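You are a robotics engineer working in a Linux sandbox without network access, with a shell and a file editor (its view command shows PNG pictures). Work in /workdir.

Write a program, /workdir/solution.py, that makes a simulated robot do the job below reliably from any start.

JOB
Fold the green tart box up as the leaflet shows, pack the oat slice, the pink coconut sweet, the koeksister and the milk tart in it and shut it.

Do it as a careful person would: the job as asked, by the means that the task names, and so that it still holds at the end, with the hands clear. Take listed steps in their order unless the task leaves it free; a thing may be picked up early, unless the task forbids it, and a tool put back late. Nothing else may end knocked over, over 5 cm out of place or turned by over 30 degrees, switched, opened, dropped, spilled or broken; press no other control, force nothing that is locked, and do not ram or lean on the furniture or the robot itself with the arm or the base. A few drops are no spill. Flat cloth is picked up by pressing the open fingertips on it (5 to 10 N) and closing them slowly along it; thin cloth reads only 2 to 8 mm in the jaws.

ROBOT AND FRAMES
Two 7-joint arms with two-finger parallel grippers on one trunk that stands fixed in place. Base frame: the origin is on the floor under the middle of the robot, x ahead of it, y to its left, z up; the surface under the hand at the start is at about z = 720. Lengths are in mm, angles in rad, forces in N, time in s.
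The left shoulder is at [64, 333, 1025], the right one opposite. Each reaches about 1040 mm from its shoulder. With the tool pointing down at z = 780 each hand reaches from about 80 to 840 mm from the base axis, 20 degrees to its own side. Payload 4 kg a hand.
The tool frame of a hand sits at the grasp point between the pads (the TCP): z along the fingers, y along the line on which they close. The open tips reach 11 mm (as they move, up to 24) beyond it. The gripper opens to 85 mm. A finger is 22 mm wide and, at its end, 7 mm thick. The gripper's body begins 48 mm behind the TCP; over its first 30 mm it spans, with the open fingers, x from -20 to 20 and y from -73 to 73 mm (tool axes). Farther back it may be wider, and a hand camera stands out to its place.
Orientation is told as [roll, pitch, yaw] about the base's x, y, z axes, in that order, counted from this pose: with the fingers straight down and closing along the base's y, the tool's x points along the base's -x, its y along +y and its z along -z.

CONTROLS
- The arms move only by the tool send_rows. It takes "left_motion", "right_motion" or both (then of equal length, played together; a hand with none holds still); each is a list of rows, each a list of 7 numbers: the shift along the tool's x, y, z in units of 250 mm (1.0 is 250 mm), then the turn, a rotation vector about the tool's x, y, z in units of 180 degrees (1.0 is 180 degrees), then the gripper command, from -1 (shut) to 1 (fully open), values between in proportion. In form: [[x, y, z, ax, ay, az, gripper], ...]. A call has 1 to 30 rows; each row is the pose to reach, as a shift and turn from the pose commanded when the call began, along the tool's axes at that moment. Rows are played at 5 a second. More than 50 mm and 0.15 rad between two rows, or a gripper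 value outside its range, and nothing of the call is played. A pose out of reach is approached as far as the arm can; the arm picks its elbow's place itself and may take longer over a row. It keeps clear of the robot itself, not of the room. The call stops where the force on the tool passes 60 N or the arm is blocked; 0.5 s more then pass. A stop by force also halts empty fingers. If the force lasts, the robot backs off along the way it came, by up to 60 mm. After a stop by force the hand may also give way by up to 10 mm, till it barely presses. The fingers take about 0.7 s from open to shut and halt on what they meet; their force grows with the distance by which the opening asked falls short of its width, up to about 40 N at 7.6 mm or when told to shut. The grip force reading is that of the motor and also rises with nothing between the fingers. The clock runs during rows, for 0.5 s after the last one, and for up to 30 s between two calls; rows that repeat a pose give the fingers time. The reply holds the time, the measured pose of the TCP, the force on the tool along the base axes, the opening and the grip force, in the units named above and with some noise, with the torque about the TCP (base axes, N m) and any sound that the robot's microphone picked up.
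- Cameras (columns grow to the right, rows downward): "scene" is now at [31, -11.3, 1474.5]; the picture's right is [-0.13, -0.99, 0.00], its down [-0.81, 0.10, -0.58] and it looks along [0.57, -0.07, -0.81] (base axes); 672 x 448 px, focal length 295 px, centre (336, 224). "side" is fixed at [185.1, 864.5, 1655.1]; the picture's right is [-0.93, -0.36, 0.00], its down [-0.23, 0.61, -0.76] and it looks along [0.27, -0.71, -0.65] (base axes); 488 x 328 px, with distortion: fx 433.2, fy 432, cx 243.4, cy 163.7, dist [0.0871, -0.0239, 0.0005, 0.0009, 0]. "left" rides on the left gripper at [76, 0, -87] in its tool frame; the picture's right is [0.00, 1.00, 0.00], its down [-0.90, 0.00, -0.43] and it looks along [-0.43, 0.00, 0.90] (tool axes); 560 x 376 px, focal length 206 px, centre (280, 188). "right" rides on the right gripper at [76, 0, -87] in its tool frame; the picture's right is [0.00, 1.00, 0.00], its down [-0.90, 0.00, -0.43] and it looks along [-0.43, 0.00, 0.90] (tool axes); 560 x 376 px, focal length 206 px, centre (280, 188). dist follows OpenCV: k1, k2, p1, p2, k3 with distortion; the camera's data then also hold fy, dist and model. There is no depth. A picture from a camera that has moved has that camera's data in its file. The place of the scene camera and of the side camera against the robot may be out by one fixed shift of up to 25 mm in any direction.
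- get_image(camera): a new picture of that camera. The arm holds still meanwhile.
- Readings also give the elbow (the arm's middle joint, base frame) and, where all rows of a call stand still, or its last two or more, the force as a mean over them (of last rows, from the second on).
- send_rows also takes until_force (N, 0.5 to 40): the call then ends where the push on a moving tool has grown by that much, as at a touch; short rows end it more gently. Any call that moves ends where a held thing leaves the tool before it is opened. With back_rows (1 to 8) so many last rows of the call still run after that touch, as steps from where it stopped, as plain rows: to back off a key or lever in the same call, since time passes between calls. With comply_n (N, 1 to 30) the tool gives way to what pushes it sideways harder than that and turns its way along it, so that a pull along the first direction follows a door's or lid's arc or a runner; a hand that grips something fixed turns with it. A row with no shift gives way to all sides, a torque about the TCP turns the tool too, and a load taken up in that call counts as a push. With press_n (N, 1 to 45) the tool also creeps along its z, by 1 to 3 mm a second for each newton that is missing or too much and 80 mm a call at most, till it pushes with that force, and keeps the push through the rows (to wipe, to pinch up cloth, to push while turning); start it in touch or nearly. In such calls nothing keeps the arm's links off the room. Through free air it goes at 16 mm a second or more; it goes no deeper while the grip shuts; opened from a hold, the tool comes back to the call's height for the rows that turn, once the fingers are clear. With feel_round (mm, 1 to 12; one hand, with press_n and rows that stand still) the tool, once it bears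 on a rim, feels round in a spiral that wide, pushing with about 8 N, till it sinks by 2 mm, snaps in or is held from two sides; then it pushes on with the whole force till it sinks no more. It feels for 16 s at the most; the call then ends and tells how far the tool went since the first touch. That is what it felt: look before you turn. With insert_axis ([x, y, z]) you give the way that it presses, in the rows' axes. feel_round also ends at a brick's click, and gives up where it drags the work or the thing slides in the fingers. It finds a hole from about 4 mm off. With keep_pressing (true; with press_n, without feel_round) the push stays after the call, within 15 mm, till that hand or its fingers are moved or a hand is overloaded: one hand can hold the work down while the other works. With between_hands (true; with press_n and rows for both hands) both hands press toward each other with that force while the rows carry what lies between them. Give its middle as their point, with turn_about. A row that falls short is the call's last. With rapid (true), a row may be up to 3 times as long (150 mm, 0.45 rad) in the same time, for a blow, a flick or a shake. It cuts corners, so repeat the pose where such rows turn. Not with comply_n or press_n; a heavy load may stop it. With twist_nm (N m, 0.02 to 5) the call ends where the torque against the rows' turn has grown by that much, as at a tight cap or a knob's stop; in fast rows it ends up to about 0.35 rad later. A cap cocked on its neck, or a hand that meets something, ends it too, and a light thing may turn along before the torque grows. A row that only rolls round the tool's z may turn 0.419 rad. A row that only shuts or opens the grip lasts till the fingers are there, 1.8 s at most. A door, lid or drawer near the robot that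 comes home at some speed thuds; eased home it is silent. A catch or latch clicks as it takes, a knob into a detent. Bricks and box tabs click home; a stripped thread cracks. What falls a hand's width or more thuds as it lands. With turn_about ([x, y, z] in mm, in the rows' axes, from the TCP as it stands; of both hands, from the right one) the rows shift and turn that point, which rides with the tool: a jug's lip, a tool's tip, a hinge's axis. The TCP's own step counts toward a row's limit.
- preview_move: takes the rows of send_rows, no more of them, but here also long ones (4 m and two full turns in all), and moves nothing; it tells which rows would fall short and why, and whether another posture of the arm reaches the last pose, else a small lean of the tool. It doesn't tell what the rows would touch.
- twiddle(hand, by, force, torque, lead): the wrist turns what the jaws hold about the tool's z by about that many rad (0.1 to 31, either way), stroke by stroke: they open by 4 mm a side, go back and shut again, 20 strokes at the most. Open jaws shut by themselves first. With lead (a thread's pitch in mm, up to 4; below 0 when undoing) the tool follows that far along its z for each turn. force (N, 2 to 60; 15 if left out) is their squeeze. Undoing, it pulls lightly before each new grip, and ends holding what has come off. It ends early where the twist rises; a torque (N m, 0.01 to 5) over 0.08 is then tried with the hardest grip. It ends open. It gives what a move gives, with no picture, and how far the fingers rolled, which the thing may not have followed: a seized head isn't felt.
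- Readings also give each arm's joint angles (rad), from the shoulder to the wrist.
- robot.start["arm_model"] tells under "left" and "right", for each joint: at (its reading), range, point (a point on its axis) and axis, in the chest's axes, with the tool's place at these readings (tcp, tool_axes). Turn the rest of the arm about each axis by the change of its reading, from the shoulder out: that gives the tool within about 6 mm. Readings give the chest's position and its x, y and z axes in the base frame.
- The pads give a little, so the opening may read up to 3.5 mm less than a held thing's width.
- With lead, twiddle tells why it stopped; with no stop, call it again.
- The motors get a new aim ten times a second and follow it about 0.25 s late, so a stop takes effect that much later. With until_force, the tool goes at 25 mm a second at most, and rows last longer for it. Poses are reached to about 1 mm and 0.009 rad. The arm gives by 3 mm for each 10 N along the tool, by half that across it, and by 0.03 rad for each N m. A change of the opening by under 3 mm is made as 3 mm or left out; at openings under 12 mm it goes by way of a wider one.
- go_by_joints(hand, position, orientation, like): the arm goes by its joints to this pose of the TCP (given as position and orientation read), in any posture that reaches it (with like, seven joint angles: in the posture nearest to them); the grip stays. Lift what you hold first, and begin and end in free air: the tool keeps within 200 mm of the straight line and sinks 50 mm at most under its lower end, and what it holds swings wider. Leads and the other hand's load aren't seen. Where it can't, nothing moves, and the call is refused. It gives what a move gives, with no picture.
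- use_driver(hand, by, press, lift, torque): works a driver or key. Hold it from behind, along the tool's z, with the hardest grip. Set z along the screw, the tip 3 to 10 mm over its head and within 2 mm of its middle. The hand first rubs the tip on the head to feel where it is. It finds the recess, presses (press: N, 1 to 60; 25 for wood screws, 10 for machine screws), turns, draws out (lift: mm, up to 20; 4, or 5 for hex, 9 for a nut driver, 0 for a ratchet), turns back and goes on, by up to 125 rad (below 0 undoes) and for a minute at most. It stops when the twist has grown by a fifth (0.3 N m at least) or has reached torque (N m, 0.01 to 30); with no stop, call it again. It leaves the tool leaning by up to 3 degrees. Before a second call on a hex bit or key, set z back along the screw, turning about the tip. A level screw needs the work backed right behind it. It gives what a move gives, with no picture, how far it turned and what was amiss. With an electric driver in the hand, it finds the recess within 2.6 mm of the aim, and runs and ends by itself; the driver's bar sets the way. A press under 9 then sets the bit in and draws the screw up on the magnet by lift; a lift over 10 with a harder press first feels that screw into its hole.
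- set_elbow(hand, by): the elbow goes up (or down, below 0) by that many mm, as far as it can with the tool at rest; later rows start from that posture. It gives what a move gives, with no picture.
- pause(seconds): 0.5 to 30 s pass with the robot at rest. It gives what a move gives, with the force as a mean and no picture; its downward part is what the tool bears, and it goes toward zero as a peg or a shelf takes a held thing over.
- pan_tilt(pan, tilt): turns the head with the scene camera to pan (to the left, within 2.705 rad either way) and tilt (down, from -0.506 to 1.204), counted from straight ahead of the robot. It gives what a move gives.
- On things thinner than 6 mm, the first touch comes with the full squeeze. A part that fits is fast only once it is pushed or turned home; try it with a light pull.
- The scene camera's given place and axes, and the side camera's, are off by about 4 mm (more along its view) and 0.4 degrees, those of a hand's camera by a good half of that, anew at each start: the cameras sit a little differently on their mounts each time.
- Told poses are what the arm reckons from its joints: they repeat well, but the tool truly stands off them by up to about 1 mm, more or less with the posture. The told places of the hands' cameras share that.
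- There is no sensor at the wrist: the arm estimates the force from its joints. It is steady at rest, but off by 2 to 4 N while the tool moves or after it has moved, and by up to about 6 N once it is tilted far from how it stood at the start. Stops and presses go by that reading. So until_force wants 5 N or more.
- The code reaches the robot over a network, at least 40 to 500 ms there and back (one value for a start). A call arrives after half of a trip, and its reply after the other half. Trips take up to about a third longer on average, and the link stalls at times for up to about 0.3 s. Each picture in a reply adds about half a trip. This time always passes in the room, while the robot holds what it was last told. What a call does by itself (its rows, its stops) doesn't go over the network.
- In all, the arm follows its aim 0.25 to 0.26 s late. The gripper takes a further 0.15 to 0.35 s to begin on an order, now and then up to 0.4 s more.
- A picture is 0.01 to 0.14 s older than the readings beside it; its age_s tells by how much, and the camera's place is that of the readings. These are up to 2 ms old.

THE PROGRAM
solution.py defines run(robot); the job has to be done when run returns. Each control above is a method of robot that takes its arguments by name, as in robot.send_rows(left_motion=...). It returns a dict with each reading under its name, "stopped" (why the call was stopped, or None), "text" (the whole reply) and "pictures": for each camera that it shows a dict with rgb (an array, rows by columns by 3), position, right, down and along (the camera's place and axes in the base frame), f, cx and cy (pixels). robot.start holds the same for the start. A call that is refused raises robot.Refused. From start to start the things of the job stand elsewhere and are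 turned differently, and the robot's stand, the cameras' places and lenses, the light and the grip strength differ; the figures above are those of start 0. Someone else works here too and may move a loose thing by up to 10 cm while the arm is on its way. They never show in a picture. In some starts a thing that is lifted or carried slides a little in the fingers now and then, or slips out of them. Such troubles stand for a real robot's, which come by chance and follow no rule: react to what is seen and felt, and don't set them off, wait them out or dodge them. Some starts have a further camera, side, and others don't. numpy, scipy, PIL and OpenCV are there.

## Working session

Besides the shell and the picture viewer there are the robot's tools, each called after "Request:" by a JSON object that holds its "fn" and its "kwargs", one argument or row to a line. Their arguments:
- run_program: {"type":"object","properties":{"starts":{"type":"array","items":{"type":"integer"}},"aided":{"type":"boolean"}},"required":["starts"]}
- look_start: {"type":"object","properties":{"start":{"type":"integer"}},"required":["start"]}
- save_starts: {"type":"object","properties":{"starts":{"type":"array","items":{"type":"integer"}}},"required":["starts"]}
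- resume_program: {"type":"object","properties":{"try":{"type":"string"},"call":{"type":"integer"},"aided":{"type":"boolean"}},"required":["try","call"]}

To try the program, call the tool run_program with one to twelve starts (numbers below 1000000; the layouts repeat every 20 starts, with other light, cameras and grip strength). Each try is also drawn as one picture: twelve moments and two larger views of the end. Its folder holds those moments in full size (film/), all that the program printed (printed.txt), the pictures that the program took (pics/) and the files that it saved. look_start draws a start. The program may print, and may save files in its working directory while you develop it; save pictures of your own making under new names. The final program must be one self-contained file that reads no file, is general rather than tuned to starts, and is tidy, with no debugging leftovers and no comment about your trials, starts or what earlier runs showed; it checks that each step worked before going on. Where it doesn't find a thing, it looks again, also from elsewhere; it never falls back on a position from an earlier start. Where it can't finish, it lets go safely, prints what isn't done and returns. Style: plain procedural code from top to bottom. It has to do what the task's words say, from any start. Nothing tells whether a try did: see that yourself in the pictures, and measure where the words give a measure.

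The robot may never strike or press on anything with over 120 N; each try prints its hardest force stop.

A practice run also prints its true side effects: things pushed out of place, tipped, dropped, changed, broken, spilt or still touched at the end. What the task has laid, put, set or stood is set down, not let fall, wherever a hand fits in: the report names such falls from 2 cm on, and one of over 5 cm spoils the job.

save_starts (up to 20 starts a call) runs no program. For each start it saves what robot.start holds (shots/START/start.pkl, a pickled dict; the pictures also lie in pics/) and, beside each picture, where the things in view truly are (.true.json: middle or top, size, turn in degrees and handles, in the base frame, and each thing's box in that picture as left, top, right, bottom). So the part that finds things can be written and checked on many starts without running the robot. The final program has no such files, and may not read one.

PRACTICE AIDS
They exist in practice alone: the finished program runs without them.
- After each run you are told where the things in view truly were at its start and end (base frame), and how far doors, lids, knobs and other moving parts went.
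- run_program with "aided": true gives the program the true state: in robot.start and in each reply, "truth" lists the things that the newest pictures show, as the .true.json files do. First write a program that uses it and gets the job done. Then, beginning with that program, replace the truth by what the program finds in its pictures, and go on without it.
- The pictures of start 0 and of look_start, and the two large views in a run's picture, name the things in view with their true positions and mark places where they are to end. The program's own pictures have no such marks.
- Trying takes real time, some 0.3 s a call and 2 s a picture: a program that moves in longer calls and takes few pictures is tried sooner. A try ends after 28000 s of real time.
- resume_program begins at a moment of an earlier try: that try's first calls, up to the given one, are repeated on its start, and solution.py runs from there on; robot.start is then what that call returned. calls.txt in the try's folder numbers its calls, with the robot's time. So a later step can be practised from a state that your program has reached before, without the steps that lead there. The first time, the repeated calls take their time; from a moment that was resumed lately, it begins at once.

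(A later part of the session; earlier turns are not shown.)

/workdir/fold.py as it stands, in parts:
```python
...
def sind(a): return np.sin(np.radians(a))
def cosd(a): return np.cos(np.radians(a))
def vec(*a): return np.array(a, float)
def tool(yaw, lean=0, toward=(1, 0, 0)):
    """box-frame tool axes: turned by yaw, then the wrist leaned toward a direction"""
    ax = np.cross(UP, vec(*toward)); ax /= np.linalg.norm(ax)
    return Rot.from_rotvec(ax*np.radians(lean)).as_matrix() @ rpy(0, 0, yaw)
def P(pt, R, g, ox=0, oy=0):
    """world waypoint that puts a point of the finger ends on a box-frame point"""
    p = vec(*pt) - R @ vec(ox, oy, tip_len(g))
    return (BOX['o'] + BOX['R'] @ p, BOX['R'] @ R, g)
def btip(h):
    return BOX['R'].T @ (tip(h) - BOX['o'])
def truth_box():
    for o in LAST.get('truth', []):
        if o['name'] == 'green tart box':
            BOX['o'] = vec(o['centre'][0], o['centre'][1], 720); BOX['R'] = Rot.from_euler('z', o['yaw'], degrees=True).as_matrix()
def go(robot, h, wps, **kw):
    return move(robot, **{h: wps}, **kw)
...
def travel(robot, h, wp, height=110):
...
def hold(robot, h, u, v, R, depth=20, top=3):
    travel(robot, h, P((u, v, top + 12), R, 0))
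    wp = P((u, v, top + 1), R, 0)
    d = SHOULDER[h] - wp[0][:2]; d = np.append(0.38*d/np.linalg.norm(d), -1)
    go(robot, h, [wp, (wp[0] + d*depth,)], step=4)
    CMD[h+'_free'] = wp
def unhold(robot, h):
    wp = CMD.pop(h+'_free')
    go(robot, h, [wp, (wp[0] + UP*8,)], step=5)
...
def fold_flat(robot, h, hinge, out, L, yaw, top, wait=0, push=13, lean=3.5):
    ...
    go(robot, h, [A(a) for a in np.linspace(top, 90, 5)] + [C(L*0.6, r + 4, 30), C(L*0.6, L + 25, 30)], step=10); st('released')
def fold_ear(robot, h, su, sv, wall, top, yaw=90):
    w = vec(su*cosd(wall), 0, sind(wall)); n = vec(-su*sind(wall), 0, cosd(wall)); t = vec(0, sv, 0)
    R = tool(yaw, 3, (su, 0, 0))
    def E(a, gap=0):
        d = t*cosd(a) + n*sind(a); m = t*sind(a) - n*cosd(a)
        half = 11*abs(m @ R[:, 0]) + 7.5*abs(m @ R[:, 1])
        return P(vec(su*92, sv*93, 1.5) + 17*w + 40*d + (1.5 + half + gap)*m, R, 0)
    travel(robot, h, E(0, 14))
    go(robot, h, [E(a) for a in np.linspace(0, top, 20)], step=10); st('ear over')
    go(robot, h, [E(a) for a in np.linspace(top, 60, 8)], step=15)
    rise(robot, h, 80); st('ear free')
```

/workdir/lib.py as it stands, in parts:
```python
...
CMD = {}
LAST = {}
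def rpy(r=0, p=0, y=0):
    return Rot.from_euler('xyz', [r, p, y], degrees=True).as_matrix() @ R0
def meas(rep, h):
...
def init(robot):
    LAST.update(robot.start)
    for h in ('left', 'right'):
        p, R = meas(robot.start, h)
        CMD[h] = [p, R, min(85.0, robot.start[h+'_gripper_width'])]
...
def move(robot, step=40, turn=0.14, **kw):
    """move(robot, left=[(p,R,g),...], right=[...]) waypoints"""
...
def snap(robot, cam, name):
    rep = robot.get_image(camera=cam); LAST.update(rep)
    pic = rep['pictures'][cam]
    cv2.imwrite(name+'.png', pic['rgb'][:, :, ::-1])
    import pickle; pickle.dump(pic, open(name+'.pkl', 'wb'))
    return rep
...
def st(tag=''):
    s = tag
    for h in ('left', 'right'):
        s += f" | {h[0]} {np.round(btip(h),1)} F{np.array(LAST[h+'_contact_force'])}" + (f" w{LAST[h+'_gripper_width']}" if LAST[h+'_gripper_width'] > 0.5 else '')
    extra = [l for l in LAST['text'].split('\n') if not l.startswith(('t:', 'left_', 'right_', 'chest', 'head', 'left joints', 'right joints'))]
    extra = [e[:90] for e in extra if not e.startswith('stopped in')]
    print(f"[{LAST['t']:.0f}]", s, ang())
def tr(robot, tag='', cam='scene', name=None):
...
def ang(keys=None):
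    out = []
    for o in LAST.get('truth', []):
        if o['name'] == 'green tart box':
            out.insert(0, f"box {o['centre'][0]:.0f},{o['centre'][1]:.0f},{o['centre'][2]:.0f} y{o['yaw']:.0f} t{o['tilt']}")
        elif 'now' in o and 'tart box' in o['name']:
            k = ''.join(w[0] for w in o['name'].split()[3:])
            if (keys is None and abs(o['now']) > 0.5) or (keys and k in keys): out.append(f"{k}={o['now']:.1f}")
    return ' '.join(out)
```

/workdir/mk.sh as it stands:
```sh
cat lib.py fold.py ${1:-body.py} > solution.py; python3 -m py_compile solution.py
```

View /workdir/start0/pics/000_scene.png

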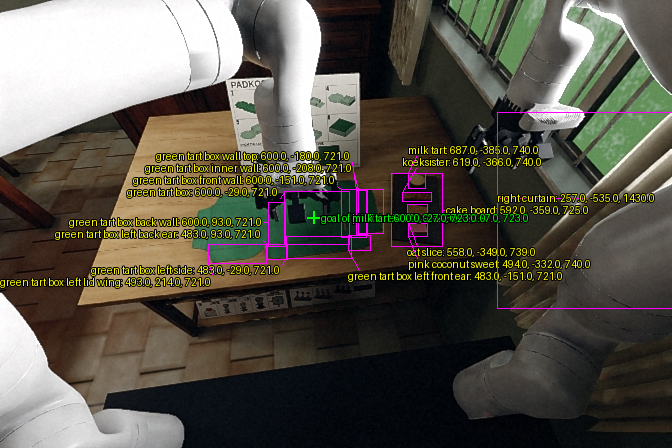

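```bash
cd /workdir && python3 -c "
import cv2,glob
for f in sorted(glob.glob('v/*.png')): print(f, cv2.imread(f).shape)
"; ls runs/014_start17 runs/014_start17/film; cat runs/014_start17/printed.txt | cut -c1-260
```

```text
v/a10.png (640, 1800, 3)
v/a17.png (640, 1800, 3)
v/all.png (1500, 1840, 3)
v/l0.png (1128, 1680, 3)
v/l1.png (678, 1920, 3)
v/l2.png (1128, 1680, 3)
v/m.png (448, 1344, 3)
v/m1.png (510, 2160, 3)
v/top.png (960, 1890, 3)
runs/014_start17:
calls.txt
film
film.png
pics
printed.txt
s1.pkl
s1.png
s2.pkl
s2.png
s3.pkl
s3.png
solution.py

runs/014_start17/film:
00_0s.png
01_13s.png
02_30s.png
03_49s.png
04_65s.png
05_77s.png
06_85s.png
07_100s.png
08_118s.png
09_128s.png
10_143s.png
11_148s.png
[22] pushed | l [-99.2  -1.2   2. ] F[-16.1   1.7   9.3] w85.6 | r [45.1 -9.9  3.8] F[ 9.2  0.4 24.5] box 600,-29,721 y0 t0
[27] lifted | l [-88.   -1.2  32.8] F[-16.7   1.2   6.6] w85.6 | r [45.4 -9.9  3.8] F[ 9.6  0.5 24.4] box 600,-29,721 y0 t0 ls=37.4
[30] under | l [-105.5    0.5    7.8] F[-0.1  1.5  1.2] w85.2 | r [ 45.3 -10.    3.9] F[-0.8 -1.5 28.1] box 601,-29,721 y0 t0 ls=14.4
[34] up | l [-77.1   0.   36.9] F[-8.9  2.2  4.2] w85.6 | r [ 45.6 -10.    3.9] F[-0.2 -1.5 27.6] box 601,-29,721 y0 t0 ls=56.1
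[38] over | l [-46.7   0.6  32.1] F[-7.2  3.7  8.5] w30.4 | r [ 45.8 -10.1   3.7] F[ 0.1 -1.4 27.4] box 601,-29,721 y0 t0 ls=138.4 lbe=-6.0 lfe=-6.1
[49] waited | l [-45.7   0.6  31.1] F[-5.6  3.2  7.3] w30.4 | r [ 46.1 -10.2   3.7] F[ 0.4 -1.5 27.3] box 601,-29,721 y0 t0 ls=140.3 lbe=-11.9 lfe=-11.9
[53] released | l [-108.2    0.1   77.4] F[ 0.  -0.1 -1. ] w29.6 | r [ 46.1 -10.2   3.7] F[ 0.1 -1.6 27.6] box 601,-29,721 y0 t0 ls=83.3 lbe=-0.9 lfe=-0.9
[77] pushed | l [-40.4 -34.9   4.5] F[-7.9  4.  29.3] | r [ 97.4 -51.6   4.2] F[17.5  0.8 -3. ] w85.6 box 600,-30,721 y-1 t0 rs=2.4 ls=83.3 lfe=-0.9 lbe=-0.9
[82] lifted | l [-40.8 -35.3   4.5] F[-7.9  3.7 29.1] | r [ 81.6 -51.6  38.2] F[11.  -2.1  2.1] w85.6 box 600,-30,721 y-1 t0 ls=83.3 rs=45.4 lfe=-0.9 lbe=-0.9
[85] under | l [-40.8 -35.2   4.6] F[-1.3  2.2 27. ] | r [104.9 -50.2   7.3] F[ 0.6 -1.4 -1.9] w85.2 box 600,-30,721 y-1 t0 rs=19.2 ls=83.3 lfe=-0.9 lbe=-0.9
[90] up | l [-40.8 -35.2   4.6] F[-1.4  2.1 27.1] | r [ 74.2 -49.7  37.2] F[ 6.7  1.  -0.8] w85.6 box 600,-30,721 y-1 t0 ls=83.3 rs=57.9 lfe=-0.9 lbe=-0.9
[94] over | l [-40.9 -35.3   4.6] F[-1.3  2.  27. ] | r [ 46.7 -50.4  30. ] F[ 4.3 -2.6  4.2] w30.8 box 600,-30,721 y-1 t0 ls=83.3 rs=134.8 rfe=-0.8 lfe=-0.9 lbe=-0.9 rbe=-0.8
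[98] released | l [-40.9 -35.3   4.6] F[-1.3  2.1 27.2] | r [107.8 -50.   76.9] F[ 0.6  0.2 -0.5] w30.4 box 600,-30,721 y-1 t0 ls=83.3 rs=70.6 rfe=-1.3 lfe=-0.9 lbe=-0.9 rbe=-1.4
[128] ear over | l [ 4.  51.7  7.1] F[ 1.6 11.9 21.9] | r [ 73.5 -86.   42.4] F[ -4.1 -27.9  22.9] box 598,-13,723 y-3 t1 rfe=9.4 bw=0.7 rs=115.5 fw=-3.4 ls=83.1 rbe=-1.3 wt=2.4 lbe=-0.9 iw=0.6 lfe=-0.9
[132] ear free | l [ 2.  46.1  6.6] F[-0.7  7.8 21.4] | r [  71.7 -126.6   79.8] F[ 0.2 -0.4 -3.1] box 594,-18,721 y-5 t0 rs=71.3 ls=83.1 rbe=-1.2 lbe=-0.9 iw=0.6 lfe=-0.9
[141] ear over | l [ 2.2 45.3  6.5] F[ 0.   7.8 20.5] | r [-84.9 -54.3  21.5] F[ 1.7  0.2 -1.9] box 594,-18,721 y-5 t0 lfe=156.8 ls=72.0 rs=71.2 rbe=-1.2 lbe=-0.9 iw=0.6
[145] ear free | l [ 2.2 45.1  6.5] F[ 0.1  7.6 20.6] | r [ -70.4 -125.9   80. ] F[ 0.9 -0.9 -3.2] box 594,-18,721 y-5 t0 lfe=81.4 rs=71.2 ls=72.0 iw=0.6 rbe=-1.2 lbe=-0.9
```

View /workdir/v/l1.png

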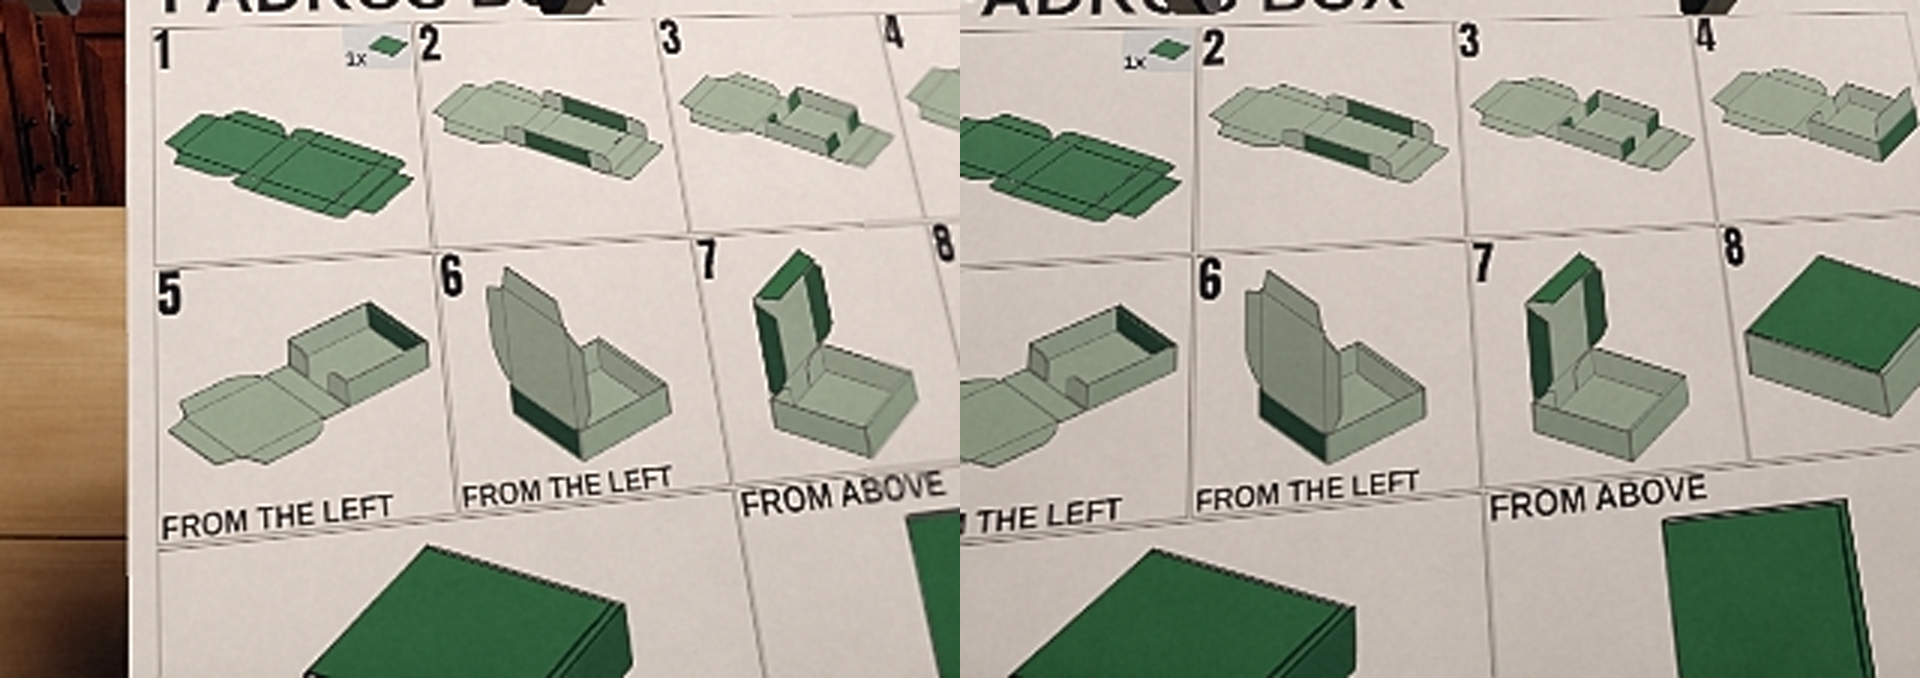

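View /workdir/runs/014_start17/film.png

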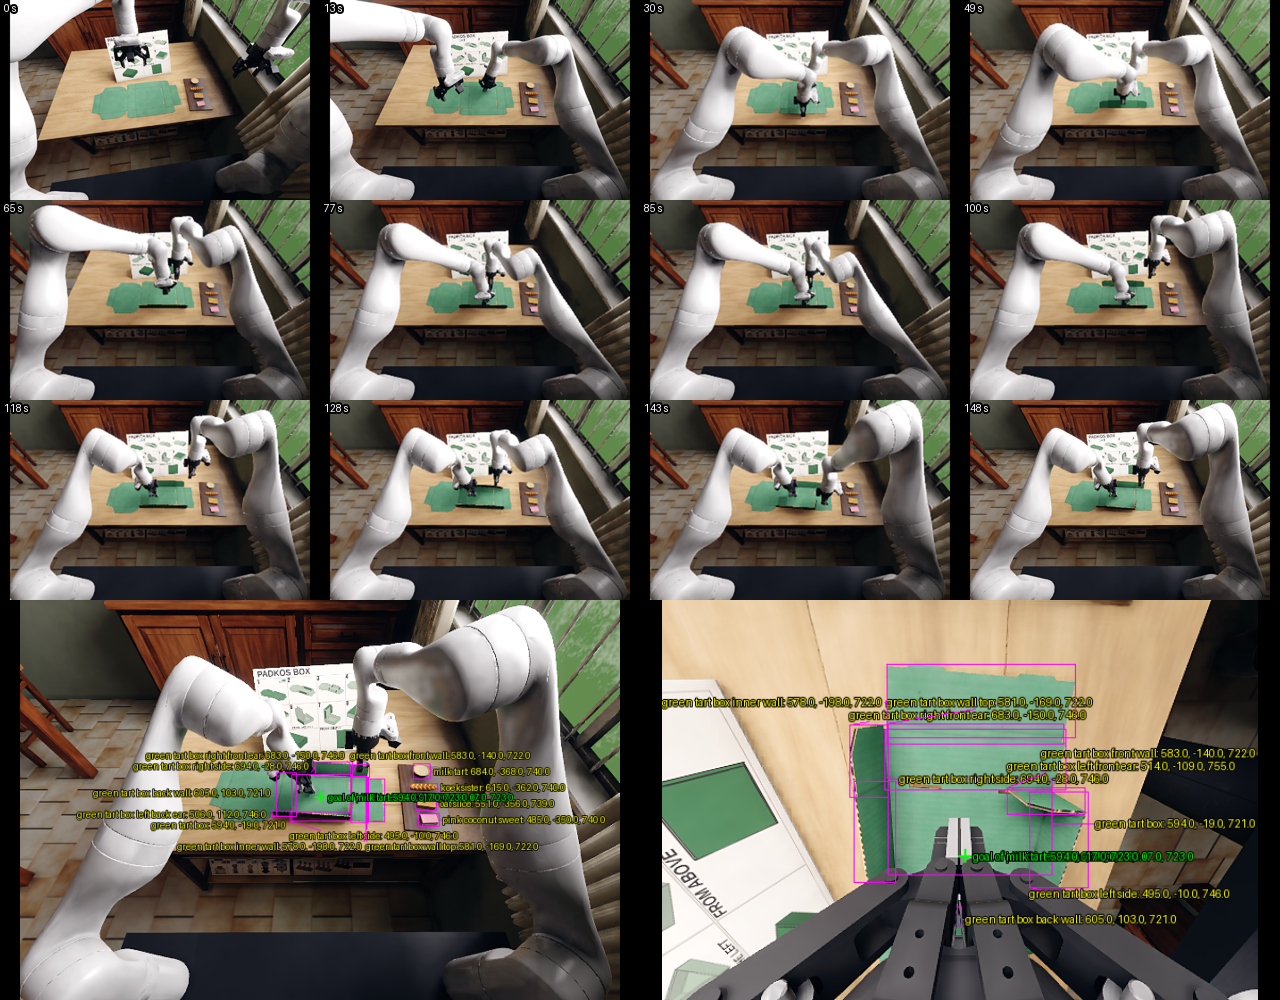

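```bash
cd /workdir && python3 -c "
import json,pickle
d=pickle.load(open('shots/17/start.pkl','rb'))
print(d.keys())
print(d['text'][:1500])
for t in json.load(open('shots/17/pics/000_scene.true.json'))['things']: print(t)
print(d['arm_model'])
"
```

```text
dict_keys(['stopped', 'text', 't', 'left_position', 'left_orientation', 'left_contact_force', 'left_torque', 'left_gripper_width', 'left_finger_force', 'left_joint angles', 'left_elbow', 'right_position', 'right_orientation', 'right_contact_force', 'right_torque', 'right_gripper_width', 'right_finger_force', 'right_joint angles', 'right_elbow', 'chest position', 'chest axes', 'head pan, tilt', 'pictures', 'arm_model'])
t: 0.0
left_position: [542.8, 25.7, 1061.7]
left_orientation: [-0.002, 0.0, -0.002]
left_contact_force: [0.0, 0.0, 0.0]
left_torque: [0.0, 0.0, 0.0]
left_gripper_width: 85.2
left_finger_force: 0.1
left_joint angles: [0.438, 0.674, -0.297, 0.867, 0.183, 1.62, 2.48]
left_elbow: [298.9, 223.9, 1355.1]
right_position: [415.8, -449.6, 1052.2]
right_orientation: [0.002, 0.0, 0.0]
right_contact_force: [0.0, 0.0, 0.0]
right_torque: [0.0, 0.0, 0.0]
right_gripper_width: 85.2
right_finger_force: 0.2
right_joint angles: [0.363, 0.204, 0.853, 1.674, -0.159, 1.337, -2.625]
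right_elbow: [147.0, -305.1, 1436.1]
chest position: [0.1, -0.1, 1024.7]
chest axes: [[1.0, -0.0002, 0.0], [0.0002, 1.0, 0.0], [0.0, 0.0, 1.0]]
head pan, tilt: [-0.143, 0.949]
{'name': 'green tart box', 'centre': [600.0, -29.0, 721.0], 'size': [183.0, 193.0, 3.0], 'yaw': 0.0, 'tilt': 0, 'foot_top_z': [720.0, 723.0], 'box': [280, 192, 349, 248]}
{'name': 'oat slice', 'centre': [551.0, -356.0, 739.0], 'size': [60.0, 42.0, 18.0], 'yaw': -100.0, 'tilt': 0, 'foot_top_z': [730.0, 748.0], 'box': [411, 208, 433, 223]}
{'name': 'green tart box inside', 'top': [600.0, -27.0, 723.0], 'size': [156.0, 156.0], 'yaw': 0.0}
{'name': 'pink coconut sweet', 'centre': [485.0, -350.0, 740.0], 'size': [50.0, 34.0, 20.0], 'yaw': -88.0, 'tilt': 0, 'foot_top_z': [730.0, 749.0], 'box': [416, 226, 438, 241]}
{'name': 'koeksister', 'centre': [615.0, -362.0, 740.0], 'size': [86.0, 29.0, 20.0], 'yaw': -91.0, 'tilt': 0, 'foot_top_z': [730.0, 750.0], 'box': [403, 194, 433, 203]}
{'name': 'milk tart', 'centre': [684.0, -368.0, 740.0], 'size': [57.0, 57.0, 20.0], 'yaw': -95.0, 'tilt': 0, 'foot_top_z': [730.0, 750.0], 'box': [405, 174, 423, 189]}
{'name': 'green tart box left side', 'centre': [483.0, -29.0, 721.0], 'moves': 'turns', 'axis': [0.0, 1.0, 0.0], 'pivot': [508.0, -29.0, 721.0], 'now': 0.0, 'shut_open': [90.0, 0.0], 'box': [283, 239, 351, 263]}
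{'name': 'green tart box back wall', 'centre': [600.0, 93.0, 721.0], 'moves': 'turns', 'axis': [1.0, 0.0, 0.0], 'pivot': [600.0, 68.0, 721.0], 'now': -0.0, 'shut_open': [90.0, 0.0], 'box': [263, 199, 282, 250]}
{'name': 'green tart box left back ear', 'centre': [483.0, 93.0, 721.0], 'handles': [[493.0, 115.0, 721.0]], 'moves': 'turns', 'axis': [1.0, 0.0, 0.0], 'pivot': [482.0, 64.0, 721.0], 'now': 0.0, 'shut_open': [90.0, 0.0], 'box': [262, 248, 284, 264]}
{'name': 'cake board', 'centre': [587.0, -359.0, 725.0], 'size': [150.0, 280.0, 10.0], 'yaw': -95.0, 'tilt': 0, 'foot_top_z': [720.0, 730.0], 'box': [388, 175, 455, 249]}
{'name': 'green tart box right side', 'centre': [717.0, -29.0, 721.0], 'moves': 'turns', 'axis': [0.0, -1.0, 0.0], 'pivot': [691.0, -29.0, 721.0], 'now': 0.0, 'shut_open': [90.0, 0.0], 'box': [280, 181, 338, 198]}
{'name': 'green tart box front wall', 'centre': [600.0, -151.0, 721.0], 'moves': 'turns', 'axis': [-1.0, 0.0, 0.0], 'pivot': [600.0, -125.0, 721.0], 'now': -0.0, 'shut_open': [90.0, 0.0], 'box': [339, 190, 366, 240]}
{'name': 'green tart box right back ear', 'centre': [717.0, 93.0, 721.0], 'handles': [[713.0, 115.0, 721.0]], 'moves': 'turns', 'axis': [1.0, 0.0, 0.0], 'pivot': [718.0, 64.0, 721.0], 'now': 0.0, 'shut_open': [90.0, 0.0], 'box': [262, 187, 281, 200]}
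{'name': 'green tart box left front ear', 'centre': [483.0, -151.0, 721.0], 'handles': [[493.0, -174.0, 721.0]], 'moves': 'turns', 'axis': [-1.0, 0.0, 0.0], 'pivot': [482.0, -122.0, 721.0], 'now': -0.0, 'shut_open': [90.0, 0.0], 'box': [348, 238, 370, 254]}
{'name': 'green tart box lid', 'centre': [600.0, 210.0, 721.0], 'moves': 'turns', 'axis': [1.0, 0.0, 0.0], 'pivot': [600.0, 119.0, 721.0], 'now': 0.0, 'shut_open': [90.0, 0.0], 'box': [198, 201, 264, 257]}
{'name': 'green tart box left lid wing', 'centre': [493.0, 214.0, 721.0], 'handles': [[478.0, 226.0, 721.0]], 'moves': 'turns', 'axis': [0.0, 1.0, 0.0], 'pivot': [513.0, 211.0, 721.0], 'now': 0.0, 'shut_open': [90.0, 0.0], 'box': [200, 248, 262, 269]}
{'left': {'at': [0.43738, 0.67422, -0.29618, 0.86795, 0.18291, 1.61914, 2.47994], 'range': [[-3.05433, 3.05433], [-2.19911, 2.19911], [-3.05433, 3.05433], [0.03491, 2.53073], [-3.05433, 3.05433], [-2.04204, 2.04204], [-3.05433, 3.05433]], 'point': [[60.0, 330.0, -128.4], [62.3, 334.9, 0.0], [184.0, 285.0, 164.3], [299.0, 224.5, 329.8], [459.3, 91.5, 341.3], [542.6, 26.3, 346.5], [542.6, 26.0, 179.1]], 'axis': [[0.0, 0.0, -1.0], [0.4236, 0.9058, 0.0], [0.5655, -0.2645, 0.7812], [0.6117, 0.7698, -0.1822], [0.7876, -0.6142, 0.0493], [0.615, 0.7886, -0.0005], [0.0005, -0.001, -1.0]], 'slides': [False, False, False, False, False, False, False], 'tcp': [542.7, 25.9, 37.0], 'tool_axes': [[-1.0, 0.0007, -0.0005], [0.0007, 1.0, -0.001], [0.0005, -0.001, -1.0]]}, 'right': {'at': [0.36373, 0.20455, 0.85277, 1.67307, -0.15865, 1.33622, -2.6255], 'range': [[-3.05433, 3.05433], [-2.19911, 2.19911], [-3.05433, 3.05433], [0.03491, 2.53073], [-3.05433, 3.05433], [-2.04204, 2.04204], [-3.05433, 3.05433]], 'point': [[60.0, -330.0, -128.4], [61.9, -335.0, 0.0], [104.1, -325.8, 206.0], [147.0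, -305.0, 411.0], [326.2, -399.3, 361.5], [415.9, -450.0, 336.8], [416.0, -449.7, 169.4]], 'axis': [[0.0, 0.0, 1.0], [-0.3557, 0.9346, 0.0], [-0.1898, -0.0723, -0.9792], [0.4551, 0.8772, -0.153], [-0.8461, 0.4795, 0.2329], [0.4932, 0.8699, 0.0008], [0.0, -0.0009, 1.0]], 'slides': [False, False, False, False, False, False, False], 'tcp': [416.0, -449.6, 27.3], 'tool_axes': [[-1.0, -0.0004, 0.0], [-0.0004, 1.0, 0.0009], [0.0, 0.0009, -1.0]]}}
```

```bash
cd /workdir && python3 - <<'E'
s=open('fold.py').read()
s=s[:s.index('def fold_ear')]
s+='''def fold_ear(robot, h, su, sv, top=150, wait=4):
    turn = su*sv
    yaw0 = 90 if turn > 0 else 270
    def E(a, g=0, out=0, z=24):
        d = vec(-su*sind(a), sv*cosd(a), 0)
        return P(vec(su*(92 + out), sv*93, z) + 42*d, tool(yaw0 + turn*a), g)
    travel(robot, h, E(0, 50, 6))
    go(robot, h, [E(0, 30, 3), E(0, 10), E(0), E(0)], step=2); st('ear held')
    go(robot, h, [E(a) for a in np.linspace(0, top, 21)[1:]], step=10); 
    LAST.update(robot.pause(seconds=wait)); st('ear over')
    go(robot, h, [E(a) for a in np.linspace(top, 85, 10)] + [E(85, 10), E(85, 20), E(85, 20), E(85, 20), E(85, 20, z=45), E(85, 20, z=85)], step=15); st('ear free')
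'''
open('fold.py','w').write(s)
E
cat > body.py <<'E'
def run(robot):
    init(robot)
    robot.pan_tilt(pan=0, tilt=0.95)
    move(robot, left=[([450, 130, 950], rpy(0,0,0), 0)], right=[([600, -250, 950], rpy(0,0,90), 85)])
    hold(robot, 'left', -40, -35, tool(0, 15, (-0.5,1,0)), 20)
    robot.get_image(camera='scene')
    fold_flat(robot, 'right', (92, -50), (1, 0), 51, 90, 149, wait=15)
    travel(robot, 'right', P((60, -170, 120), tool(135), 0))
    unhold(robot, 'left'); truth_box()
    travel(robot, 'left', P((-130, 100, 120), tool(90), 85))
    hold(robot, 'right', 45, -10, tool(180, 15, (0.5,-1,0)), 23)
    snap(robot, 'scene', 's1'); truth_box()
    fold_flat(robot, 'left', (-92, 0), (-1, 0), 51, 90, 149, wait=15, lean=15)
    unhold(robot, 'right')
    travel(robot, 'left', P((-92, 135, 120), tool(270), 50))
    hold(robot, 'right', 0, -55, tool(90, 20, (0,-1,0)), 18)
    snap(robot, 'left', 's2'); truth_box()
    fold_ear(robot, 'left', -1, 1)
    fold_ear(robot, 'left', 1, 1)
    unhold(robot, 'right')
    travel(robot, 'right', P((-92, -135, 120), tool(90), 50))
    hold(robot, 'left', 0, 45, tool(270, 20, (0,1,0)), 18)
    snap(robot, 'right', 's3'); truth_box()
    fold_ear(robot, 'right', -1, -1)
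    fold_ear(robot, 'right', 1, -1)
    travel(robot, 'right', P((0, -150, 140), tool(90), 85))
    unhold(robot, 'left')
    snap(robot, 'right', 's4'); st('end')
E
sh mk.sh
```

```text
(no output)
```

Request:
{"fn": "run_program", "kwargs": {
  "starts": [17],
  "aided": true
}}

```text
start 17: the program ran to its end; ended at 249 s after 75 calls; force stops 0; side effects: none; picture: runs/015_start17/film.png
truly, at the start (base frame, mm): green tart box middle [600.0, -29.0, 721.0], turned 0.0 degrees; oat slice middle [551.0, -356.0, 739.0], turned -100.0 degrees; green tart box inside top [600.0, -27.0, 723.0], turned 0.0 degrees; pink coconut sweet middle [485.0, -350.0, 740.0], turned -88.0 degrees; koeksister middle [615.0, -362.0, 740.0], turned -91.0 degrees; milk tart middle [684.0, -368.0, 740.0], turned -95.0 degrees; green tart box left side middle [483.0, -29.0, 721.0], turned to 0.0 degrees (shut 90.0, open 0.0); green tart box back wall middle [600.0, 93.0, 721.0], turned to -0.0 degrees (shut 90.0, open 0.0); green tart box left back ear middle [483.0, 93.0, 721.0], turned to 0.0 degrees (shut 90.0, open 0.0); cake board middle [587.0, -359.0, 725.0], turned -95.0 degrees; green tart box right side middle [717.0, -29.0, 721.0], turned to 0.0 degrees (shut 90.0, open 0.0); green tart box front wall middle [600.0, -151.0, 721.0], turned to -0.0 degrees (shut 90.0, open 0.0); green tart box right back ear middle [717.0, 93.0, 721.0], turned to 0.0 degrees (shut 90.0, open 0.0); green tart box left front ear middle [483.0, -151.0, 721.0], turned to -0.0 degrees (shut 90.0, open 0.0); green tart box lid middle [600.0, 210.0, 721.0], turned to 0.0 degrees (shut 90.0, open 0.0); green tart box left lid wing middle [493.0, 214.0, 721.0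], turned to 0.0 degrees (shut 90.0, open 0.0)
truly, at the end (base frame, mm): green tart box middle [602.0, -29.0, 722.0], turned -1.0 degrees; oat slice middle [551.0, -356.0, 739.0], turned -100.0 degrees; green tart box inside top [602.0, -28.0, 723.0], turned -1.0 degrees; pink coconut sweet middle [485.0, -350.0, 740.0], turned -88.0 degrees; koeksister middle [615.0, -362.0, 740.0], turned -91.0 degrees; milk tart middle [684.0, -368.0, 740.0], turned -95.0 degrees; green tart box back wall middle [603.0, 93.0, 722.0], turned to 0.0 degrees (shut 90.0, open 0.0); green tart box left back ear middle [537.0, 67.0, 750.0], turned to 85.4 degrees (shut 90.0, open 0.0); green tart box right back ear middle [670.0, 65.0, 751.0], turned to 85.1 degrees (shut 90.0, open 0.0); green tart box left side middle [507.0, -28.0, 747.0], turned to 84.0 degrees (shut 90.0, open 0.0); green tart box right side middle [697.0, -31.0, 747.0], turned to 81.8 degrees (shut 90.0, open 0.0); green tart box right front ear middle [667.0, -126.0, 751.0], turned to 85.1 degrees (shut 90.0, open 0.0); green tart box left front ear middle [535.0, -124.0, 750.0], turned to 85.0 degrees (shut 90.0, open 0.0); green tart box wall top middle [600.0, -181.0, 722.0], turned to -0.0 degrees (shut 90.0, open 0.0); green tart box front wall middle [600.0, -152.0, 722.0], turned to 0.0 degrees (shut 90.0, open 0.0); green tart box inner wall middle [599.0, -209.0, 722.0], turned to -0.0 degrees (shut 90.0, open 0.0)
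truly, parts that move: green tart box left side turns from 90 (shut) to 0 (open) degrees: 0 at the start, 0 to 140.4 on the way, 84 at the end; green tart box back wall turns from 90 (shut) to 0 (open) degrees: -0 at the start, -0 to -0 on the way, 0 at the end; green tart box left back ear turns from 90 (shut) to 0 (open) degrees: 0 at the start, -12.1 to 150.6 on the way, 85.4 at the end; green tart box right side turns from 90 (shut) to 0 (open) degrees: 0 at the start, 0 to 136.8 on the way, 81.8 at the end; green tart box front wall turns from 90 (shut) to 0 (open) degrees: -0 at the start, -0 to -0 on the way, 0 at the end; green tart box right back ear turns from 90 (shut) to 0 (open) degrees: 0 at the start, -4.6 to 150.2 on the way, 85.1 at the end; green tart box left front ear turns from 90 (shut) to 0 (open) degrees: -0 at the start, -12.1 to 150.3 on the way, 85 at the end; green tart box lid turns from 90 (shut) to 0 (open) degrees: 0 at the start, 0 to 0 on the way, -0 at the end
 box 601,-29,721 y-1 t0 ls=140.4 rs=81.4 rfe=-1.0 lbe=-12.1 lfe=-12.1 rbe=-1.0
[121] released | l [-107.7    0.1   77.7] F[0.2 1.1 0.2] w30.0 | r [ 46.7 -11.1   3.8] F[ 0.7 -3.  27.8] box 601,-29,721 y-1 t0 rs=81.4 ls=83.7 rfe=-1.0 lbe=-1.0 lfe=-1.0 rbe=-1.0
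[145] ear held | l [-92.7 135.9  25. ] F[0.  1.  0.3] w2.8 | r [  0.1 -55.4   6.3] F[-3.5 -0.4 28.4] box 601,-29,721 y-1 t0 lfe=-1.0 ls=89.6 rfe=-1.0 rs=81.4
[154] ear over | l [-70.9  53.3  25.3] F[ 1.9 -3.9  0. ] w2.8 | r [  0.2 -55.3   6.3] F[-3.4 -0.3 28.3] box 601,-29,721 y-1 t0 lbe=150.6 ls=89.2 lfe=-1.0 rfe=-1.0 rs=81.4 rbe=-1.0
[160] ear free | l [-50.2  97.4  85.6] F[0.1 0.7 0.2] w20.0 | r [  0.2 -55.2   6.3] F[-3.4 -0.3 28.3] box 601,-29,721 y-1 t0 lbe=85.4 lfe=-1.0 rfe=-1.0 ls=83.9 rs=81.4 rbe=-1.0
[169] ear held | l [ 91.  135.7  25.2] F[0.1 0.  1.5] w2.8 | r [  0.3 -55.2   6.3] F[-3.2 -0.3 28.2] box 601,-29,721 y-1 t0 rfe=-1.0 lfe=-1.0 rs=89.2 ls=83.9
[179] ear over | l [69.7 55.5 25.2] F[-2.5 -0.8  2. ] w3.2 | r [  0.4 -55.2   6.3] F[-3.  -0.1 28. ] box 601,-29,721 y-1 t0 rbe=150.2 rs=90.0 rfe=-1.0 lfe=-1.0 ls=83.8 lbe=85.4
[184] ear free | l [50.1 97.3 85.8] F[ 0.3  1.  -0.2] w19.6 | r [  0.5 -55.2   6.3] F[-3.1 -0.3 28.1] box 601,-29,721 y-1 t0 rbe=85.1 lfe=-1.0 rfe=-1.0 ls=83.8 rs=81.6 lbe=85.4
[204] ear held | l [ 0.5 45.5  6.7] F[-0.3  1.5 29. ] | r [ -91.2 -135.3   23.3] F[ 0.7 -0.2 -0.9] w2.8 box 601,-29,721 y-1 t0 lbe=85.4 rbe=85.1 ls=89.5 rs=81.6
[214] ear over | l [ 0.6 45.6  6.7] F[-0.2  1.5 29. ] | r [-70.7 -57.7  23.5] F[ 1.2 -4.7 -1.3] w3.2 box 601,-29,721 y-1 t0 lfe=150.3 ls=90.0 lbe=85.4 rbe=85.1 rs=81.6 rfe=-1.0
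[219] ear free | l [ 0.6 45.6  6.7] F[ 0.   1.4 28.7] | r [-50.7 -97.   84.1] F[ 0.4 -1.2 -2.7] w20.4 box 601,-29,721 y-1 t0 lbe=85.4 rbe=85.1 lfe=85.0 ls=84.1 rs=81.6 rfe=-1.0
[226] ear held | l [ 0.7 45.6  6.7] F[-0.1  1.4 28.9] | r [  91.7 -135.6   24. ] F[ 0.  -6.5  1.1] w2.8 box 601,-29,721 y-1 t0 rbe=85.1 lbe=85.4 rs=90.0 ls=84.1 lfe=85.0
[236] ear over | l [ 0.8 45.6  6.7] F[ 0.4  1.2 28.7] | r [ 70.4 -55.6  24. ] F[-3.6 -0.5 -1.2] w2.8 box 602,-29,721 y-1 t0 rfe=150.3 rs=90.0 rbe=85.1 lbe=85.4 ls=84.1 lfe=85.0
[242] ear free | l [ 0.8 45.6  6.7] F[ 0.4  1.1 28.5] | r [ 50.4 -96.5  85.2] F[-0.5 -3.7 -1.1] w19.6 box 602,-29,721 y-1 t0 lbe=85.4 rbe=85.1 rfe=85.1 ls=84.1 rs=81.8 lfe=85.0
[248] end | l [ 0.2 45.9 12.6] F[ 0.7  1.  -0.3] | r [   0.7 -150.5  139.1] F[ 1.2 -1.4 -1.7] w85.2 box 602,-29,722 y-1 t0 lbe=85.4 rbe=85.1 ls=84.0 rs=81.8 rfe=85.1 lfe=85.0
```

```bash
cd /workdir
cp body.py body_a.py
python3 - <<'E'
s=open('lib.py').read()
s=s.replace('''print(f"[{LAST['t']:.0f}]", s, ang())''','''print(f"[{LAST['t']:.0f}]", s, ang(KEYS))''').replace("LAST = {}\n","LAST = {}\nKEYS = []\n")
s=s.replace("(keys is None and abs","(not keys and abs").replace('''out.append(f"{k}={o['now']:.1f}")
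    return ' '.join(out)''','''out.append(f"{k}={o['now']:.0f}")
    return ' '.join(out[:1] + sorted(out[1:]))''')
s=s.replace('''s += f" | {h[0]} {np.round(btip(h),1)} F{np.array(LAST[h+'_contact_force'])}"''','''s += f" | {h[0]} " + ','.join(f'{x:.0f}' for x in btip(h)) + ' F' + ','.join(f'{x:.0f}' for x in LAST[h+'_contact_force'])''')
open('lib.py','w').write(s)
E
cat >> fold.py <<'E'
def raise_front(robot):
    h = 'right'; L = 106.5
    def C(r, a, lean=3.5, g=85, dz=0):
        R = tool(180, lean, (0, -1, 0))
        return P((0, -96.5 - r*cosd(a), r*sind(a) + dz), R, g, oy=g/2)
    travel(robot, h, C(L + 6, 0, dz=10))
    go(robot, h, [C(L + 6, 0, dz=-3.5), C(L, 0, dz=-3.5), C(L - 9, 0, dz=-3)], step=2.5); st('pushed')
    go(robot, h, [C(L - 9, 4), C(L - 10, 10, 6)], step=2); st('10')
    go(robot, h, [C(L - 12, 18, 18), C(L - 15, 25, 30)], step=2); st('25')
    go(robot, h, [C(L - 19, 35, 35), C(L - 23, 50, 35)], step=4); st('50')
    go(robot, h, [C(L - 26, 65, 25, 50), C(L - 28, 80, 15, 30), C(L - 28, 92, 10, 30)], step=4); st('92')
E
cat > body.py <<'E'
def run(robot):
    init(robot); truth_box()
    KEYS[:] = 'fw wt iw ls rs lfe rfe'.split()
    hold(robot, 'left', 0, 35, tool(270, 25, (0,1,0)), 20)
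    snap(robot, 'right', 's1'); truth_box()
    raise_front(robot)
    snap(robot, 'scene', 's2'); st('end')
E
sh mk.sh
```

```text
(no output)
```

Request:
{"fn": "resume_program", "kwargs": {
  "try": "015_start17",
  "call": 75,
  "aided": true
}}

```text
start 17: the program ran to its end; ended at 281 s after 12 calls; force stops 0; side effects: tart box is still touched; tart box inner is still touched; picture: runs/016_start17/film.png
truly, at the start (base frame, mm): green tart box middle [600.0, -29.0, 721.0], turned 0.0 degrees; oat slice middle [551.0, -356.0, 739.0], turned -100.0 degrees; green tart box inside top [600.0, -27.0, 723.0], turned 0.0 degrees; pink coconut sweet middle [485.0, -350.0, 740.0], turned -88.0 degrees; koeksister middle [615.0, -362.0, 740.0], turned -91.0 degrees; milk tart middle [684.0, -368.0, 740.0], turned -95.0 degrees; green tart box left side middle [483.0, -29.0, 721.0], turned to 0.0 degrees (shut 90.0, open 0.0); green tart box back wall middle [600.0, 93.0, 721.0], turned to -0.0 degrees (shut 90.0, open 0.0); green tart box left back ear middle [483.0, 93.0, 721.0], turned to 0.0 degrees (shut 90.0, open 0.0); cake board middle [587.0, -359.0, 725.0], turned -95.0 degrees; green tart box right side middle [717.0, -29.0, 721.0], turned to 0.0 degrees (shut 90.0, open 0.0); green tart box front wall middle [600.0, -151.0, 721.0], turned to -0.0 degrees (shut 90.0, open 0.0); green tart box right back ear middle [717.0, 93.0, 721.0], turned to 0.0 degrees (shut 90.0, open 0.0); green tart box left front ear middle [483.0, -151.0, 721.0], turned to -0.0 degrees (shut 90.0, open 0.0); green tart box lid middle [600.0, 210.0, 721.0], turned to 0.0 degrees (shut 90.0, open 0.0); green tart box left lid wing middle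 [493.0, 214.0, 721.0], turned to 0.0 degrees (shut 90.0, open 0.0)
truly, at the end (base frame, mm): green tart box middle [602.0, -29.0, 721.0], turned -1.0 degrees; oat slice middle [551.0, -356.0, 739.0], turned -100.0 degrees; green tart box inside top [602.0, -27.0, 723.0], turned -1.0 degrees; pink coconut sweet middle [485.0, -350.0, 740.0], turned -88.0 degrees; koeksister middle [615.0, -362.0, 740.0], turned -91.0 degrees; milk tart middle [684.0, -368.0, 740.0], turned -95.0 degrees; green tart box inner wall middle [600.0, -136.0, 786.0], turned to 10.1 degrees (shut 90.0, open 0.0); green tart box wall top middle [600.0, -155.0, 765.0], turned to 70.5 degrees (shut 90.0, open 0.0); green tart box back wall middle [604.0, 93.0, 721.0], turned to 0.0 degrees (shut 90.0, open 0.0); green tart box right back ear middle [670.0, 66.0, 751.0], turned to 85.1 degrees (shut 90.0, open 0.0); green tart box left back ear middle [537.0, 68.0, 750.0], turned to 85.4 degrees (shut 90.0, open 0.0); green tart box front wall middle [600.0, -141.0, 742.0], turned to 52.0 degrees (shut 90.0, open 0.0); green tart box left front ear middle [536.0, -124.0, 750.0], turned to 85.0 degrees (shut 90.0, open 0.0); green tart box right front ear middle [667.0, -125.0, 751.0], turned to 85.1 degrees (shut 90.0, open 0.0); green tart box right side middle [697.0, -30.0, 747.0], turned to 81.8 degrees (shut 90.0, open 0.0); green tart box left side middle [508.0, -28.0, 747.0], turned to 84.0 degrees (shut 90.0, open 0.0)
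truly, parts that move: green tart box left side turns from 90 (shut) to 0 (open) degrees: 0 at the start, 0 to 140.4 on the way, 84 at the end; green tart box back wall turns from 90 (shut) to 0 (open) degrees: -0 at the start, -0 to -0 on the way, 0 at the end; green tart box left back ear turns from 90 (shut) to 0 (open) degrees: 0 at the start, -12.1 to 150.6 on the way, 85.4 at the end; green tart box right side turns from 90 (shut) to 0 (open) degrees: 0 at the start, 0 to 136.8 on the way, 81.8 at the end; green tart box front wall turns from 90 (shut) to 0 (open) degrees: -0 at the start, -0 to 52 on the way, 52 at the end; green tart box right back ear turns from 90 (shut) to 0 (open) degrees: 0 at the start, -4.6 to 150.2 on the way, 85.1 at the end; green tart box left front ear turns from 90 (shut) to 0 (open) degrees: -0 at the start, -12.1 to 150.3 on the way, 85 at the end; green tart box lid turns from 90 (shut) to 0 (open) degrees: 0 at the start, 0 to 0 on the way, -0 at the end
[266] pushed | l 1,36,7 F-1,2,31 | r 1,-160,2 F-1,-9,3 w85.6 box 602,-30,721 y-1 t0 fw=-0 iw=-0 lfe=85 ls=84 rfe=85 rs=82 wt=-0
[269] 10 | l 1,36,7 F-1,2,31 | r 0,-157,21 F0,-12,-2 w85.6 box 602,-29,721 y-1 t0 fw=4 iw=5 lfe=85 ls=84 rfe=85 rs=82 wt=5
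[274] 25 | l 1,37,8 F-1,3,32 | r 1,-151,61 F-2,-12,2 w85.6 box 602,-29,721 y-1 t0 fw=5 iw=15 lfe=85 ls=84 rfe=85 rs=82 wt=20
[277] 50 | l 1,37,8 F-1,3,32 | r -0,-118,88 F-2,-6,1 w85.2 box 602,-29,721 y-1 t0 fw=19 iw=11 lfe=85 ls=84 rfe=85 rs=82 wt=50
[280] 92 | l 1,37,8 F-1,2,32 | r -1,-79,82 F1,-5,1 w30.0 box 602,-29,721 y-1 t0 fw=52 iw=10 lfe=85 ls=84 rfe=85 rs=82 wt=70
[280] end | l 1,37,8 F-1,2,32 | r -1,-79,82 F1,-5,1 w30.0 box 602,-29,721 y-1 t0 fw=52 iw=10 lfe=85 ls=84 rfe=85 rs=82 wt=70
```

```bash
cd /workdir && python3 - <<'E'
s=open('fold.py').read()
s=s[:s.index('def raise_front')]
s+='''def raise_front(robot):
    h = 'right'; L = 106.5
    def O(v, z, lean=3.5, g=85):
        return P((0, v, z), tool(180, lean, (0, -1, 0)), g, oy=g/2)
    def C(r, a, lean=3.5, g=85, dz=0):
        return O(-96.5 - r*cosd(a), r*sind(a) + dz, lean, g)
    travel(robot, h, C(L + 6, 0, dz=10))
    go(robot, h, [C(L + 6, 0, dz=-3.5), C(L, 0, dz=-3.5), C(L - 9, 0, dz=-3)], step=2.5); st('pushed')
    go(robot, h, [C(L - 9, 4), C(L - 9, 10, 6), C(L - 9, 18, 18), C(L - 10, 25, 30)], step=3); st('25')
    go(robot, h, [C(L - 13, 35, 35), C(L - 18, 50, 35), C(L - 24, 70, 30, 60)], step=5); st('70')
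    go(robot, h, [O(-175, 50, 35, 60), O(-170, 25, 35, 60), O(-158, 14, 30, 60)], step=8); st('low')
    go(robot, h, [C(42, 22, 30, 60), C(42, 40, 25, 60), C(42, 60, 15, 60), C(41, 80, 5, 60), C(40, 92, 3, 60)], step=4)
    LAST.update(robot.pause(seconds=8)); st('wall up')
    go(robot, h, [O(-125, 45, 10, 60), O(-160, 60, 20, 60), O(-190, 110, 30, 50)], step=12); st('free')
def roll_front(robot):
    h = 'right'
    def J(outer, inner, g=None):
        d = vec(*inner) - vec(*outer); m = (vec(*inner) + vec(*outer))/2
        w = np.linalg.norm(d)
        return P((0, m[0], m[1]), tool(180, np.degrees(np.arctan2(d[1], d[0])), (0, -1, 0)), w if g is None else g)
    go(robot, h, [J((-205, 80), (-164, 109)), J((-195, 44), (-154, 73))], step=15); st('ready')
    go(robot, h, [J((-150, 45), (-109, 74)), J((-120, 41), (-79, 70))], step=6); st('tipped')
    go(robot, h, [J((-98.5, 40), (-67, 62)), J((-98.5, 32), (-61.7, 49))], step=2.5); st('level')
    go(robot, h, [J((-98.5, 26), (-65.5, 34.4)), J((-98.5, 22), (-74.6, 24))], step=1.5); st('down')
    go(robot, h, [J((-98.5, 20), (-83, 20))]*4 + [J((-98.5, 20), (-88, 20), 0)]*8, step=1.5); st('squeezed')
    snap(robot, 'scene', 's2')
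    go(robot, h, [J((-98.5, 20), (-88, 20), 30)]*5 + [J((-98.5, 110), (-88, 110), 30)], step=15); st('off')
'''
open('fold.py','w').write(s)
E
cat > body.py <<'E'
def run(robot):
    init(robot); truth_box()
    KEYS[:] = 'fw wt iw ls rs lfe rfe'.split()
    hold(robot, 'left', 0, 35, tool(270, 25, (0,1,0)), 20)
    snap(robot, 'right', 's1'); truth_box()
    raise_front(robot)
    roll_front(robot)
    unhold(robot, 'left')
    snap(robot, 'right', 's3'); st('end')
E
sh mk.sh
```

```text
(no output)
```

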